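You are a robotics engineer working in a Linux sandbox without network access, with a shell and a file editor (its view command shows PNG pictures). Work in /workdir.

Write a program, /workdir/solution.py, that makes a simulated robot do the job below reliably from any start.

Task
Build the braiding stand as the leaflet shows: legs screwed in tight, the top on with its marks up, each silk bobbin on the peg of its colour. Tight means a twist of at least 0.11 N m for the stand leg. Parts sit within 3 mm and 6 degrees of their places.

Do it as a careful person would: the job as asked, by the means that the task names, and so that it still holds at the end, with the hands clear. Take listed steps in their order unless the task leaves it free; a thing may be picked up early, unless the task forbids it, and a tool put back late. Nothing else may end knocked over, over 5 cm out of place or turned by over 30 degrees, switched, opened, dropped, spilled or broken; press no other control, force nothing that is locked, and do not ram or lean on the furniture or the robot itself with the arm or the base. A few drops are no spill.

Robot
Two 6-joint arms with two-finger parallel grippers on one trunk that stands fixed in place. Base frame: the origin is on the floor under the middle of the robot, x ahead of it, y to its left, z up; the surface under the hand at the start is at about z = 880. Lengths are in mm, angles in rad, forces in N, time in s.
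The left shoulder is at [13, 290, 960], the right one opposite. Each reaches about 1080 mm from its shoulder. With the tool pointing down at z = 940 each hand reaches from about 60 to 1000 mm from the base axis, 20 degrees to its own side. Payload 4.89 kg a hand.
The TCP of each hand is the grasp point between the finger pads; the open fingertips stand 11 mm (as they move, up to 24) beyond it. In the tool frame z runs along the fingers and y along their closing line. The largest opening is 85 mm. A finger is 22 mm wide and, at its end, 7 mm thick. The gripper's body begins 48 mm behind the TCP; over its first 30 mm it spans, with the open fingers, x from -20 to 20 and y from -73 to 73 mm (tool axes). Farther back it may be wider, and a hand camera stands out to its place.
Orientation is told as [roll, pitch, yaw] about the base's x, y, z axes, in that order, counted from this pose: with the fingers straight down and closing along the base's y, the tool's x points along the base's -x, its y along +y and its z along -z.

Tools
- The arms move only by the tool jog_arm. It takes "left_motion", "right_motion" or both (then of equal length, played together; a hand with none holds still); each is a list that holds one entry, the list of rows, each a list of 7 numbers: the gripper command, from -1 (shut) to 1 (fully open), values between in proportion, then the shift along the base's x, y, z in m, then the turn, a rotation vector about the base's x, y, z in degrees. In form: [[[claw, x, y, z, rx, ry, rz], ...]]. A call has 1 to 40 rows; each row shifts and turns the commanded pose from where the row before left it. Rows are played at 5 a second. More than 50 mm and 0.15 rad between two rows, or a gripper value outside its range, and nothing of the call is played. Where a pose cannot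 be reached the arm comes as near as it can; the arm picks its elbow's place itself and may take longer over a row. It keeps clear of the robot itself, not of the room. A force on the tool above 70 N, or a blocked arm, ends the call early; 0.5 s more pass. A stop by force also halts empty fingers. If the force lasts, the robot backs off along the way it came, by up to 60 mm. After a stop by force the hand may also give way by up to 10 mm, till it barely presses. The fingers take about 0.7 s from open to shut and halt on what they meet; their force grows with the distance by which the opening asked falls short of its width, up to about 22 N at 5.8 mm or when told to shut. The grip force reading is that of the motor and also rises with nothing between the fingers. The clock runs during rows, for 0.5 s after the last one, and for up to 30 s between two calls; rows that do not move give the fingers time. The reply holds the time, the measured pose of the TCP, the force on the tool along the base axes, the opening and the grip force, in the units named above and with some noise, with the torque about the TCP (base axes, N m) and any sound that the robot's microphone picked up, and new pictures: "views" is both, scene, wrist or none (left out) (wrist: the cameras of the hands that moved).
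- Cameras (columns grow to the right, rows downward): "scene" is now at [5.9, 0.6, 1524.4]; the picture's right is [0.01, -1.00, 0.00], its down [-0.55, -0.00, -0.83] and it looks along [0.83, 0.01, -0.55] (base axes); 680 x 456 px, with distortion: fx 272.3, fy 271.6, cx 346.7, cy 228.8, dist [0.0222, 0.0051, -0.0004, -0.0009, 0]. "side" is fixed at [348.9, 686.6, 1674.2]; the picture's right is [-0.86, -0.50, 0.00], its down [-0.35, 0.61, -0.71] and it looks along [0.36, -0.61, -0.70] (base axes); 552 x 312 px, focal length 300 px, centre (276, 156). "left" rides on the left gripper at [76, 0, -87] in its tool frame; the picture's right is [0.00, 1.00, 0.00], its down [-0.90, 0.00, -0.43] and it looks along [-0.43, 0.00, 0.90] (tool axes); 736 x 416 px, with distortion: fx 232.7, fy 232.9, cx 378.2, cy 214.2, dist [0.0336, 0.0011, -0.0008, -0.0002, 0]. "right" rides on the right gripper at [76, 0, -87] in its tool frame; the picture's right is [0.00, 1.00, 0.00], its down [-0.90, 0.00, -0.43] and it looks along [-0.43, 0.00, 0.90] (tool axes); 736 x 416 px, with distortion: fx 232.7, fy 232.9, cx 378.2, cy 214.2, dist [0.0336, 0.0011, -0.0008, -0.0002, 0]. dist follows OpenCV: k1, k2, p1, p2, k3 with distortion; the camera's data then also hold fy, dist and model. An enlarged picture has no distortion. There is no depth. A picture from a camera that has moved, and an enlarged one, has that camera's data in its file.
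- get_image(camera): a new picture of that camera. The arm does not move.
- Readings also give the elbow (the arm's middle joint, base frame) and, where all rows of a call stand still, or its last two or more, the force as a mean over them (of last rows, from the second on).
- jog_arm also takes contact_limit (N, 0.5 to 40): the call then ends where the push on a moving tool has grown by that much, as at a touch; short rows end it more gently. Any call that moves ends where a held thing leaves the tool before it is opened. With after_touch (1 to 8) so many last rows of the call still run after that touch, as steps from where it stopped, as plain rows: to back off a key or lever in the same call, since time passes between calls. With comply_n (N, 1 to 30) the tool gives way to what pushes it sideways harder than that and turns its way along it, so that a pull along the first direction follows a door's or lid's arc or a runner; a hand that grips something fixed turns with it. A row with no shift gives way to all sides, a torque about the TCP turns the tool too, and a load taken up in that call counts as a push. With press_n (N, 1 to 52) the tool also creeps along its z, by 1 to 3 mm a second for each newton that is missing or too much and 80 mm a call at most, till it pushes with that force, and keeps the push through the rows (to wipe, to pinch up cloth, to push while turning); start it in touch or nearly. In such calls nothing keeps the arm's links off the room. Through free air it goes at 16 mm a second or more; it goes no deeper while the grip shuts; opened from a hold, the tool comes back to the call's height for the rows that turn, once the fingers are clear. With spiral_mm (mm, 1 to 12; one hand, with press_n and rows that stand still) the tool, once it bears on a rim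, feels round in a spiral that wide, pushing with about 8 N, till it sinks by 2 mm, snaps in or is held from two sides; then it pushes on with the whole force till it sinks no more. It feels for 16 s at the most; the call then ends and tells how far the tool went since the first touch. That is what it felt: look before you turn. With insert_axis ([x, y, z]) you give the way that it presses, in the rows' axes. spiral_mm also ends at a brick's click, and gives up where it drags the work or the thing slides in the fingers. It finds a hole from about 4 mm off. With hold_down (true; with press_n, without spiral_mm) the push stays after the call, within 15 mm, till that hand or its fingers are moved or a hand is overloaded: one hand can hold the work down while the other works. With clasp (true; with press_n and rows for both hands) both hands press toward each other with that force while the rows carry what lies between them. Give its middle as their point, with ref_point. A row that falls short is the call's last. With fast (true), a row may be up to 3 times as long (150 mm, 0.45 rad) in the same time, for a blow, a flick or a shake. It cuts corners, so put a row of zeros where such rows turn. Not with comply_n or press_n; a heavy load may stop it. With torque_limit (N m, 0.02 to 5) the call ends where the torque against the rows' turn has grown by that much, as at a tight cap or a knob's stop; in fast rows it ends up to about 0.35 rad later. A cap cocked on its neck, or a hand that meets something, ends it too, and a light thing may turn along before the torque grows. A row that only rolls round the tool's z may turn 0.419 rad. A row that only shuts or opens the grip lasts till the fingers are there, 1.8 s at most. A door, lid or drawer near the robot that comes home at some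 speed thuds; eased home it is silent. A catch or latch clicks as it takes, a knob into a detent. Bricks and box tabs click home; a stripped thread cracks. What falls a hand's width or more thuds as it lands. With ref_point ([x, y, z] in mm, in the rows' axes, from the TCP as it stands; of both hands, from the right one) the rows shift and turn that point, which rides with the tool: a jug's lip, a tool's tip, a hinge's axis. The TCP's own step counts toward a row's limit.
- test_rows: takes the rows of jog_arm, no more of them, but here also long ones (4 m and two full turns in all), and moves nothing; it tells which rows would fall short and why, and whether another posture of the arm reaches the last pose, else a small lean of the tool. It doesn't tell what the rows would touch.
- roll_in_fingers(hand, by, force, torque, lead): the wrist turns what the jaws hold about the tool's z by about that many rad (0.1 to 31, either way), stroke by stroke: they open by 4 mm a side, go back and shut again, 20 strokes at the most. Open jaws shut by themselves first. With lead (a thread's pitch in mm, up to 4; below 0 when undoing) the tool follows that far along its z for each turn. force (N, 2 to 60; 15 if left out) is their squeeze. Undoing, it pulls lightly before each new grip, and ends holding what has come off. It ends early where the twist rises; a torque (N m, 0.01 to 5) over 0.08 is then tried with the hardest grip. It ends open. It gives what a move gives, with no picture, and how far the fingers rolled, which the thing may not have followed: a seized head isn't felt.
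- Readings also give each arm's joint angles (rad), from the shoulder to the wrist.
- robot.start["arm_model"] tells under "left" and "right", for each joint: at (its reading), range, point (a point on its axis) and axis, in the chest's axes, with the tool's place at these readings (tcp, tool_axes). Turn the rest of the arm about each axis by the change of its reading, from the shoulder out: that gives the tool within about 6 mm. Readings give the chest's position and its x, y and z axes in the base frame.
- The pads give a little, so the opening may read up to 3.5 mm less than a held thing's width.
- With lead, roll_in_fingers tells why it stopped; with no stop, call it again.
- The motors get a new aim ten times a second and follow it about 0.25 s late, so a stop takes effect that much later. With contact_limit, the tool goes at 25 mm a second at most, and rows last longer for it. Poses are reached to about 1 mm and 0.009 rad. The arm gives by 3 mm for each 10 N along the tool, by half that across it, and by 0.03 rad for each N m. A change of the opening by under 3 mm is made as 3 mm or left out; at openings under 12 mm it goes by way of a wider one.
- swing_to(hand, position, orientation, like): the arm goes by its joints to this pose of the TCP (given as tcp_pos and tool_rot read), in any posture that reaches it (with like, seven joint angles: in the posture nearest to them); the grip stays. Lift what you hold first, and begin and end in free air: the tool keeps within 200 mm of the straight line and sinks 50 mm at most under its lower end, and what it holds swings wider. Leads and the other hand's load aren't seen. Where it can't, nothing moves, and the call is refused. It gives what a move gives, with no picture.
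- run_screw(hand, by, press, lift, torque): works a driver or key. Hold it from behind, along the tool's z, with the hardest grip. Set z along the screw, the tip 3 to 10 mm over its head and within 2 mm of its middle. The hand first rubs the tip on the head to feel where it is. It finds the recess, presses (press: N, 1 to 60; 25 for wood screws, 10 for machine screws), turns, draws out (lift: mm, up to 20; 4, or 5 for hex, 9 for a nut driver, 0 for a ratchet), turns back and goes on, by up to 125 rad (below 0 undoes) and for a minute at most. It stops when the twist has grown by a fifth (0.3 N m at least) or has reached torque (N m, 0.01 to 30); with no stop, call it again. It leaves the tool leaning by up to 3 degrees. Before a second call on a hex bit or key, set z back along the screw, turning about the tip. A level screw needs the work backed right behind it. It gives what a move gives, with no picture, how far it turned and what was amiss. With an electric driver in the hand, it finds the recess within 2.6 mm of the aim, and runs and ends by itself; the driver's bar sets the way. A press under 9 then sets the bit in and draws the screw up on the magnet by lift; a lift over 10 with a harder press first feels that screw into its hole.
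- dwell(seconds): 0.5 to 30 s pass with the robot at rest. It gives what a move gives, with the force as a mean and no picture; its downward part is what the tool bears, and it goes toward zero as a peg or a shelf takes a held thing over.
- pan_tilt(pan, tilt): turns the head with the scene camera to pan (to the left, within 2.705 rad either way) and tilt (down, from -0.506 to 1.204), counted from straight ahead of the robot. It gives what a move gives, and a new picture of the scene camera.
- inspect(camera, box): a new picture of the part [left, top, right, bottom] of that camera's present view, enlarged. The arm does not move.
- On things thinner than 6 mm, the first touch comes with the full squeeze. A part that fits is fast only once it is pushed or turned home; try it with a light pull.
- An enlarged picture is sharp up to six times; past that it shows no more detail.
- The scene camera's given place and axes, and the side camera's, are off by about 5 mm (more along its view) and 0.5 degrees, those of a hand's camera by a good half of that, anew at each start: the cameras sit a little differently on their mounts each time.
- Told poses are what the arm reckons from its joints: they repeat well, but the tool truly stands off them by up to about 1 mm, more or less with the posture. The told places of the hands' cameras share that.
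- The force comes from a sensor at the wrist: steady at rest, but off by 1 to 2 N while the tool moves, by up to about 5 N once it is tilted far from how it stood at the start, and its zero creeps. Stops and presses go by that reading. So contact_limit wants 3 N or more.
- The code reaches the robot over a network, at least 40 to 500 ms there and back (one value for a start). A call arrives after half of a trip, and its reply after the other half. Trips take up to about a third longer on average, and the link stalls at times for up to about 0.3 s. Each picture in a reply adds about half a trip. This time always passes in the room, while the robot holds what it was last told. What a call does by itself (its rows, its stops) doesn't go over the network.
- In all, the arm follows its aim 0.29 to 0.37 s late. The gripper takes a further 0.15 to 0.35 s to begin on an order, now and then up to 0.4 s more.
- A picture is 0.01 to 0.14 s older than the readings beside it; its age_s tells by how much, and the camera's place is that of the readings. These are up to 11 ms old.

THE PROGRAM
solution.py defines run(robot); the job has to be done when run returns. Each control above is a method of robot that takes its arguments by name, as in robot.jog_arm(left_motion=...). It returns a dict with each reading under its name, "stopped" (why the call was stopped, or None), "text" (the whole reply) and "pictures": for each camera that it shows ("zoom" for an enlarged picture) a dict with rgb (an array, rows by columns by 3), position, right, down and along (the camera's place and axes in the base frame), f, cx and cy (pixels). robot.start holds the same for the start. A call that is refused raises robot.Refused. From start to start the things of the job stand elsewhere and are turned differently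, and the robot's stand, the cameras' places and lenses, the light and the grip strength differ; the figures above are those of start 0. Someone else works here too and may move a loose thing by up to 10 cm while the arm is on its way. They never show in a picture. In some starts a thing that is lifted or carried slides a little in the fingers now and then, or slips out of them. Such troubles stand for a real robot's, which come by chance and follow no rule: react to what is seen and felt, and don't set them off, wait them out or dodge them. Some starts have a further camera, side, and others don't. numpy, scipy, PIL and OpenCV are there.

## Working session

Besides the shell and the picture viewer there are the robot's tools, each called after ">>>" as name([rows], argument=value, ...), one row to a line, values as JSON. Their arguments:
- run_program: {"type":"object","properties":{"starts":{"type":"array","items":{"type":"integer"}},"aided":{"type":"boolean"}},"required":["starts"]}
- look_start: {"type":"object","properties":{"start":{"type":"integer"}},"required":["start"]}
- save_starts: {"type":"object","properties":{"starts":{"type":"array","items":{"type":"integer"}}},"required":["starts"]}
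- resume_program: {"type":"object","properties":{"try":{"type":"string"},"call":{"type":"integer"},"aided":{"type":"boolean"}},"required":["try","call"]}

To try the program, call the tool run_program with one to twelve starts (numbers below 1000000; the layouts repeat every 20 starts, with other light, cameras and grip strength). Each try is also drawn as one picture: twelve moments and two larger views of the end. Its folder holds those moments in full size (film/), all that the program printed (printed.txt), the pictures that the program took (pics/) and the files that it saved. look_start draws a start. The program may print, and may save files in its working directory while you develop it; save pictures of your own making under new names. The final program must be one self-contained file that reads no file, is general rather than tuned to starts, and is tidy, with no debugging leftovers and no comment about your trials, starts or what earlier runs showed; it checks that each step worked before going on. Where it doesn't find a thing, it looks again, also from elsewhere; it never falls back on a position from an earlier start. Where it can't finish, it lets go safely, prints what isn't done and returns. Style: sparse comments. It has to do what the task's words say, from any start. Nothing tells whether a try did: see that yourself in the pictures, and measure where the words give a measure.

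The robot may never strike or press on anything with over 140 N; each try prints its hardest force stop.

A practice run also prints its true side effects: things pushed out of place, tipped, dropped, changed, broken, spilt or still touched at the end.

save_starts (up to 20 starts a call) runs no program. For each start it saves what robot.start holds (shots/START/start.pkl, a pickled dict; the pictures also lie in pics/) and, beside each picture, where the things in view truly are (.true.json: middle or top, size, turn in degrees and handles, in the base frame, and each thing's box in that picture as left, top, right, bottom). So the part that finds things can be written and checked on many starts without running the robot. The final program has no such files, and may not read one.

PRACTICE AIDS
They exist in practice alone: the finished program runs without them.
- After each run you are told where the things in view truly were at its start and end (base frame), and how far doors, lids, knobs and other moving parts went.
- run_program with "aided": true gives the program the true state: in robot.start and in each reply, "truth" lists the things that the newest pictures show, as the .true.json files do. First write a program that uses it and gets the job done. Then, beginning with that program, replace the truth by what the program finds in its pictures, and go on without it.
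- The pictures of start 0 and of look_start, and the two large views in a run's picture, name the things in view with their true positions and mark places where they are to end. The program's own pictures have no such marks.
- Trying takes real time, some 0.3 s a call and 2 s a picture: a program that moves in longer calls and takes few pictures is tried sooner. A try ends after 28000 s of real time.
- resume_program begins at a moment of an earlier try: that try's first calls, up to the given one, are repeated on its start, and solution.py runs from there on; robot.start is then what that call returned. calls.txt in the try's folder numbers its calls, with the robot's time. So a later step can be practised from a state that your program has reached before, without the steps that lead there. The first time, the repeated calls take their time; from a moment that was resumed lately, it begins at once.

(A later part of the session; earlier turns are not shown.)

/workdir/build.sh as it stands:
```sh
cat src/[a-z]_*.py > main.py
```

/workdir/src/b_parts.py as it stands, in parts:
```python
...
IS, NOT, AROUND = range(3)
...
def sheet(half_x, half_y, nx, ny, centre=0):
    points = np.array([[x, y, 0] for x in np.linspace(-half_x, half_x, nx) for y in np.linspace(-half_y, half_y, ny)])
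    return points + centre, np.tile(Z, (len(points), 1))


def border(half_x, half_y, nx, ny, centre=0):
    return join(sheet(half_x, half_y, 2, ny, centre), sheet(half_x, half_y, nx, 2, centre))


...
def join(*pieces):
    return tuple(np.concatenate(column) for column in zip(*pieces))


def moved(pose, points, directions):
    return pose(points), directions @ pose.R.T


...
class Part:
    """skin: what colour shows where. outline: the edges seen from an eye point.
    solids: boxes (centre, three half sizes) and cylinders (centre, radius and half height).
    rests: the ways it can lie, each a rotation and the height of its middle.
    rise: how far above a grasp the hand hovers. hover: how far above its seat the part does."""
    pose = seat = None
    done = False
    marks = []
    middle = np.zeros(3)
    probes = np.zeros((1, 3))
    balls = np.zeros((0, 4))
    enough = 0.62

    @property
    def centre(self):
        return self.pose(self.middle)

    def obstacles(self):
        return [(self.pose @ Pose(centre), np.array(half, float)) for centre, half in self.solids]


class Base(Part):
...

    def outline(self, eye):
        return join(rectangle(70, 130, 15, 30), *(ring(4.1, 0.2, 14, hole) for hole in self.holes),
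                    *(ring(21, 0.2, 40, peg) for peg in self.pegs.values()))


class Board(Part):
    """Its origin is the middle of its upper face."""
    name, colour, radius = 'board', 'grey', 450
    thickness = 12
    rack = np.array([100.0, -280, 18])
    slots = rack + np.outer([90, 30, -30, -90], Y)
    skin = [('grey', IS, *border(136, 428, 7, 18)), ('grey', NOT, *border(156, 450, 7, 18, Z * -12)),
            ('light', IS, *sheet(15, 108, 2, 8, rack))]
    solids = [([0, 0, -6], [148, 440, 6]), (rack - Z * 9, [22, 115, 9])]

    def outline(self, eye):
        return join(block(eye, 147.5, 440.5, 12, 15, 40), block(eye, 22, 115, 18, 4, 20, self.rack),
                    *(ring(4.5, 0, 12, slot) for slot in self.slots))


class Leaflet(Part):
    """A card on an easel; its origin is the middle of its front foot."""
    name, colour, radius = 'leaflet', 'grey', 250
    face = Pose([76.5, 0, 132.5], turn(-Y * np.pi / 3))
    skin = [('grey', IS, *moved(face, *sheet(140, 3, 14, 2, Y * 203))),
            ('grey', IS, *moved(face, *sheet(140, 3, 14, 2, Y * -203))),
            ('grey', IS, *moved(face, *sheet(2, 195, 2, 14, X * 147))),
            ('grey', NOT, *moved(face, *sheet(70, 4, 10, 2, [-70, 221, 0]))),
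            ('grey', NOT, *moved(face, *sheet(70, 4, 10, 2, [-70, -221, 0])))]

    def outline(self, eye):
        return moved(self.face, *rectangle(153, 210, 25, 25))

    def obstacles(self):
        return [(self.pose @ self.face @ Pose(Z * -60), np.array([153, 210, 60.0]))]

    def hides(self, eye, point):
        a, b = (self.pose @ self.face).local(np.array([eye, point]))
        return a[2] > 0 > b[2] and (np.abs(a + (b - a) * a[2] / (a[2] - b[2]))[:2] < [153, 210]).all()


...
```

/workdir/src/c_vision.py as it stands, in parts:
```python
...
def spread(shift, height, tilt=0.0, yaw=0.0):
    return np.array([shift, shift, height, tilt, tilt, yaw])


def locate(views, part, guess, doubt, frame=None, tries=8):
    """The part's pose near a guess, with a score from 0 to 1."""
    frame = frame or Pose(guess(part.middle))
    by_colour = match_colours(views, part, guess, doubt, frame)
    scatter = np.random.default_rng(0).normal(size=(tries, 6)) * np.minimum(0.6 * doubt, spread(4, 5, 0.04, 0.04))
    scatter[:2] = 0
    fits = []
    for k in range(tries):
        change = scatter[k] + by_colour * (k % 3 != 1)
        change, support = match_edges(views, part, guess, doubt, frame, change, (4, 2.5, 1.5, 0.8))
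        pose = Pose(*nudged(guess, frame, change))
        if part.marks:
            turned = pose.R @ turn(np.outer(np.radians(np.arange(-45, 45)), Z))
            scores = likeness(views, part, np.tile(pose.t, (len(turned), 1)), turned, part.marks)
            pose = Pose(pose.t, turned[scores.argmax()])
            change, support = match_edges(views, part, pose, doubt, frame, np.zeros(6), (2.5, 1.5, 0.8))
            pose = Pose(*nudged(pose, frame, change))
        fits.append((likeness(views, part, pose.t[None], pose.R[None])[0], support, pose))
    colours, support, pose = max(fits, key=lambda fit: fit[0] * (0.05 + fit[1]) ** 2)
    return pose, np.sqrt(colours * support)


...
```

View /workdir/v/a.png

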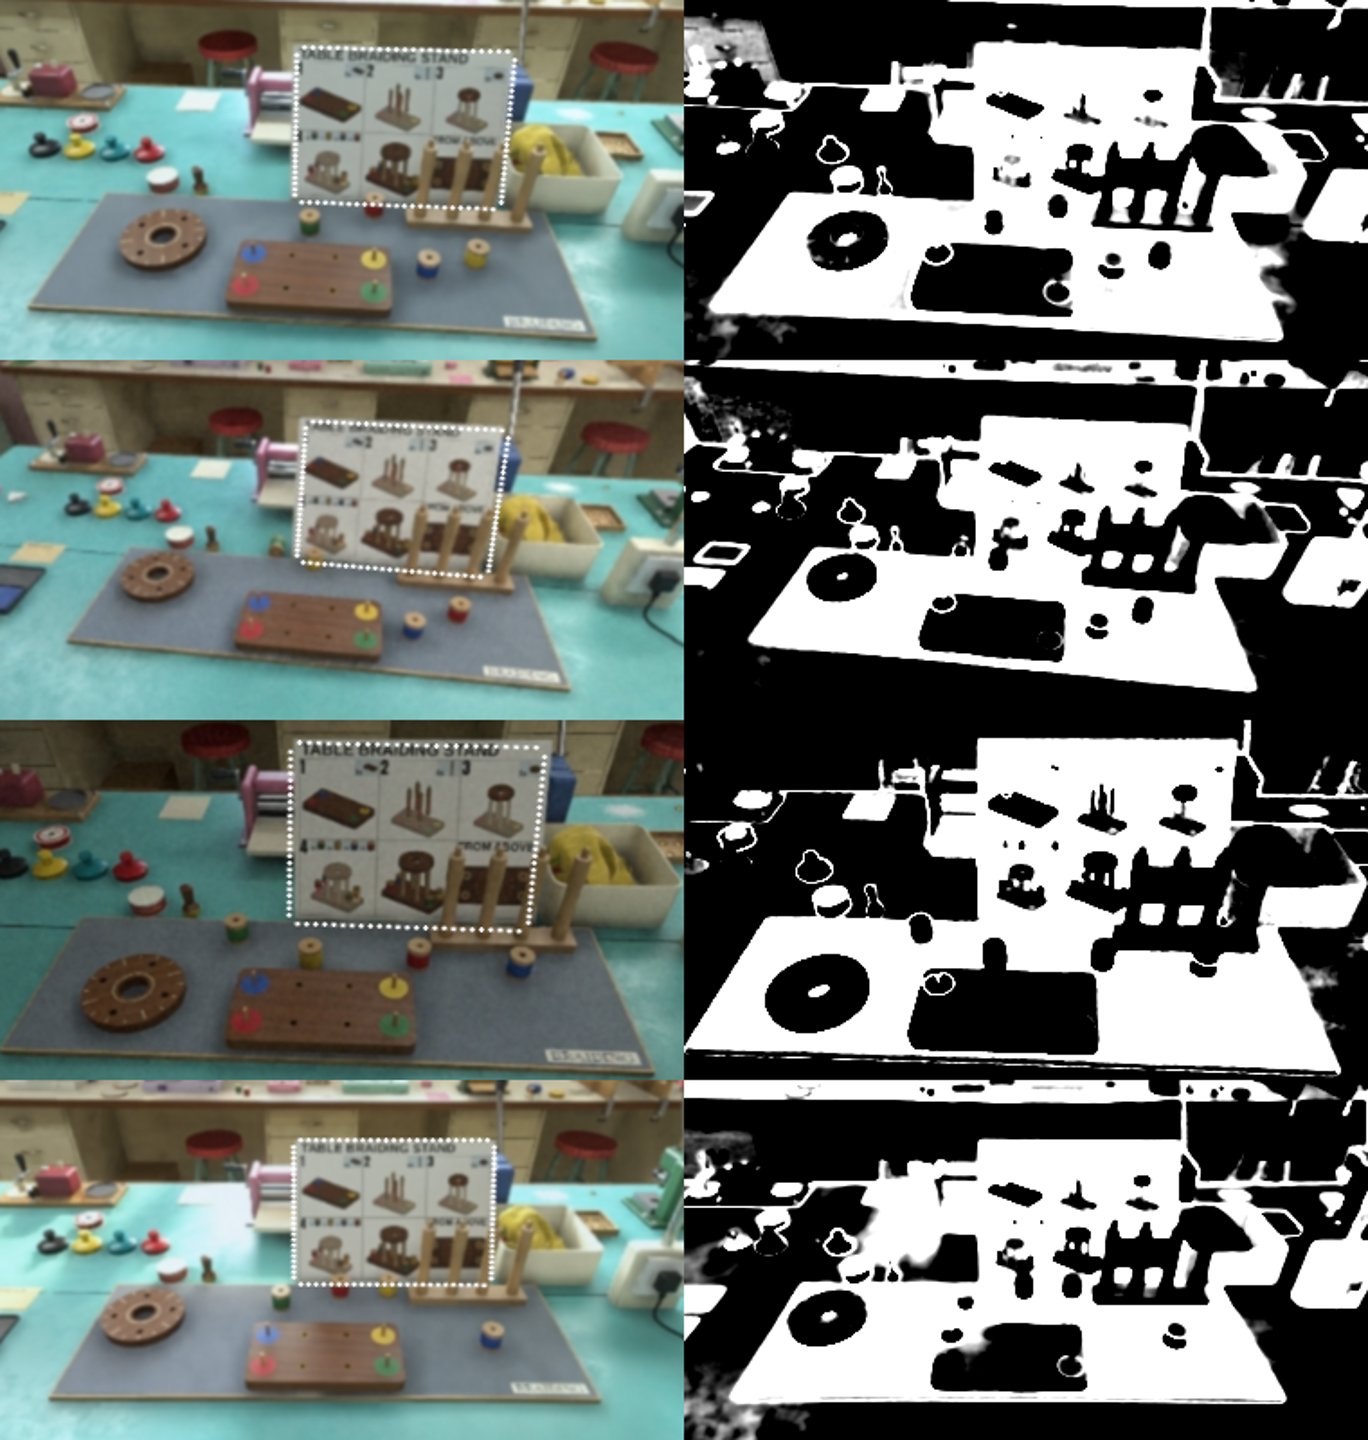

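```bash
cd /workdir && python3 - <<'E'
s=open('/workdir/src/b_parts.py').read()
a=s.index("    skin = [('grey', IS, *moved(face, *sheet(140");b=s.index("    def outline(self, eye):\n        return moved(self.face")
s=s[:a]+'''    skin = [('grey', IS, *moved(face, *join(sheet(140, 3, 14, 2, Y * 201), sheet(60, 3, 8, 2, [80, -201, 0])))),
            ('grey', IS, *moved(face, *sheet(3, 200, 2, 20, X * 143))),
            ('grey', NOT, *moved(face, *sheet(5, 200, 2, 20, X * 170))),
            ('grey', NOT, *moved(face, *sheet(140, 4, 14, 2, Y * 221))),
            ('grey', NOT, *moved(face, *sheet(70, 4, 10, 2, [70, -221, 0])))]
    reaches = (12, 8, 5, 2.5, 1.2)

'''+s[b:]
s=s.replace('''('grey', NOT, *border(156, 450, 7, 18, Z * -12)),
''','''('grey', NOT, *sheet(3, 420, 2, 18, [-158, 0, -12])),
            ('grey', NOT, *sheet(135, 452, 10, 2)), ('grey', NOT, *sheet(3, 150, 2, 8, [158, 270, 0])),
''')
s=s.replace('''    solids = [([0, 0, -6], [148, 440, 6]), (rack - Z * 9, [22, 115, 9])]
''','''    solids = [([0, 0, -6], [148, 441, 6]), (rack - Z * 9, [22, 115, 9])]
    reaches = (12, 8, 5, 2.5, 1.2)
''')
s=s.replace("    enough = 0.62\n","    reaches = (4, 2.5, 1.5, 0.8)\n    enough = 0.62\n")
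open('/workdir/src/b_parts.py','w').write(s)
s=open('/workdir/src/c_vision.py').read()
s=s.replace("change, (4, 2.5, 1.5, 0.8))","change, part.reaches)").replace("spread(4, 5, 0.04, 0.04))","spread(1, 1.2, 0.01, 0.01) * part.reaches[0])")
open('/workdir/src/c_vision.py','w').write(s)
E
sh build.sh; python3 t14.py
```

```text
start0 base [ 6. -3. -2.] [0.76] 0.4s board [12. -4. -9.] -0.0 q0.70 leaf [ 8. -3. -7.] -0.2 q0.71 0.9s
   scene [-0.2  0.2  0.6] 0.3 q0.60 [ 3.5  2.2 -3.3] -0.1 q0.67   hands [-0.3  0.7  0.5] 0.4 q0.67 [-1.3  1.8 -3.4] 0.4 q0.52   2 [0.7 0.7 0.6] 0.3 q0.64 [ 2.3  4.6 -3.4] -0.0 q0.56 1.2s
start4 base [11.  1.  4.] [0.85] 0.4s board [13.  3.  3.] -0.2 q0.68 leaf [12. 11.  3.] -0.7 q0.75 0.8s
   scene [-0.1  0.2  1.7] 0.2 q0.66 [ 3.9 12.2 -1.6] -0.3 q0.61   hands [1.3 4.8 1.5] 0.5 q0.58 [-1.8 11.6 -2. ] -0.4 q0.50   2 [3.8 5.7 1.7] -0.1 q0.57 [ 1.2 11.6 -1.7] -0.7 q0.51 1.2s
start9 base [  2. -10.   3.] [0.87] 0.4s board [  0. -16.   4.] 0.5 q0.65 leaf [  1. -10.   6.] 0.9 q0.70 0.8s
   scene [ 0.4 -0.5 -0.3] -0.0 q0.59 [5.4 0.3 0.8] 0.2 q0.64   hands [ 0.2 -0.2 -0.5] -0.1 q0.70 [ 3.6 -0.1  0.6] 0.1 q0.65   2 [ 0.2 -0.3 -0.4] -0.1 q0.66 [ 3.3 -1.6  0.7] 0.5 q0.59 1.3s
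start10 base [ 4. -3. -2.] [0.78] 0.4s board [10. -6. -9.] 0.2 q0.67 leaf [ 8. -3. -7.] 0.0 q0.71 0.9s
   scene [-0.  -0.8  1.3] 0.0 q0.60 [ 1.8 -0.1 -1. ] -0.1 q0.66   hands [ 0.  -0.6  1.3] -0.2 q0.65 [-2.2 -0.1 -1.3] -0.1 q0.53   2 [ 0.4 -0.8  1.4] -0.3 q0.61 [ 2.3 -0.9 -0.9] 0.1 q0.54 1.3s
start11 base [0. 9. 3.] [0.76] 0.4s board [-3. 11.  3.] -1.2 q0.61 leaf [-5.  8.  4.] -1.0 q0.75 0.9s
   scene [-3.9 -4.   1.1] -0.4 q0.53 [-0.3 -6.6 -0.8] -0.4 q0.62   hands [-0.2 -0.6  0.7] -0.1 q0.71 [-4.8 -0.2 -1. ] -0.4 q0.56   2 [-0.3 -0.8  1. ] -0.0 q0.67 [-2.6  0.  -0.7] -0.8 q0.59 1.3s
start12 base [4. 3. 0.] [0.79] 0.4s board [ 9.  4. -4.] -0.4 q0.70 leaf [ 4.  2. -2.] -0.5 q0.72 0.8s
   scene [-0.2  0.3 -0.2] -0.2 q0.62 [ 0.  -0.4 -2.5] -0.3 q0.64   hands [-0.4 -0.2 -0.4] -0.2 q0.70 [ 5.5  0.5 -2.1] -0.1 q0.61   2 [ 4.5  1.2 -0.1] -0.1 q0.57 [-0.6 -0.1 -2.5] -0.5 q0.60 1.2s
start13 base [5. 7. 7.] [0.87 0.87] 0.4s board [7. 6. 6.] -0.2 q0.68 leaf [2. 7. 8.] -0.3 q0.73 0.8s
   scene [-0.9 -0.5  0.1] -0.1 q0.62 [ 5.9  0.8 -0.5] -0.3 q0.67   hands [-1.1 -0.3  0.3] -0.2 q0.71 [ 3.7  0.3 -0.4] -0.2 q0.64   2 [3.7 0.2 0.2] -0.1 q0.57 [-2.8 -0.5 -0.9] -0.4 q0.62 1.1s
start15 base [11.  1.  0.] [0.89] 0.4s board [14. -1. -3.] -0.7 q0.66 leaf [10.  0. -1.] -0.5 q0.73 0.8s
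   scene [ 0.  -0.4 -0.3] -0.2 q0.68 [-1.4 -0.1 -1.1] -0.3 q0.66   hands [-0.2  0.4 -0.3] -0.2 q0.71 [ 4.9  0.2 -0.6] -0.2 q0.62   2 [-0.2  0.4 -0.3] -0.3 q0.67 [-3.3 -0.  -1. ] -0.6 q0.60 1.1s
start16 base [ 6. 10.  2.] [0.83 0.83] 0.4s board [8. 9. 2.] 0.6 q0.70 leaf [ 7. 12.  4.] 0.5 q0.70 0.8s
   scene [-1.1  0.6 -0.5] -0.1 q0.68 [4.3 0.2 0.2] 0.1 q0.65   hands [-1.2 -0.4 -0.5] -0.3 q0.71 [ 2.5 -0.2  0.3] 0.0 q0.65   2 [ 2.8 -1.2 -0.4] 0.6 q0.57 [ 3.7 -0.2  0.1] 0.2 q0.63 1.1s
start19 base [1. 2. 3.] [0.86] 0.4s board [2. 1. 3.] 0.3 q0.71 leaf [-0.  3.  4.] 0.2 q0.77 0.8s
   scene [-0.1 -0.6  0.5] -0.2 q0.61 [-2.4 -1.2  0.7] -0.2 q0.72   hands [-0.2 -0.8  0.4] -0.4 q0.68 [ 1.3 -1.4  0.9] -0.2 q0.58   2 [0.  0.1 0.5] -0.4 q0.64 [ 1.8 -2.6  0.9] 0.1 q0.53 1.2s
```

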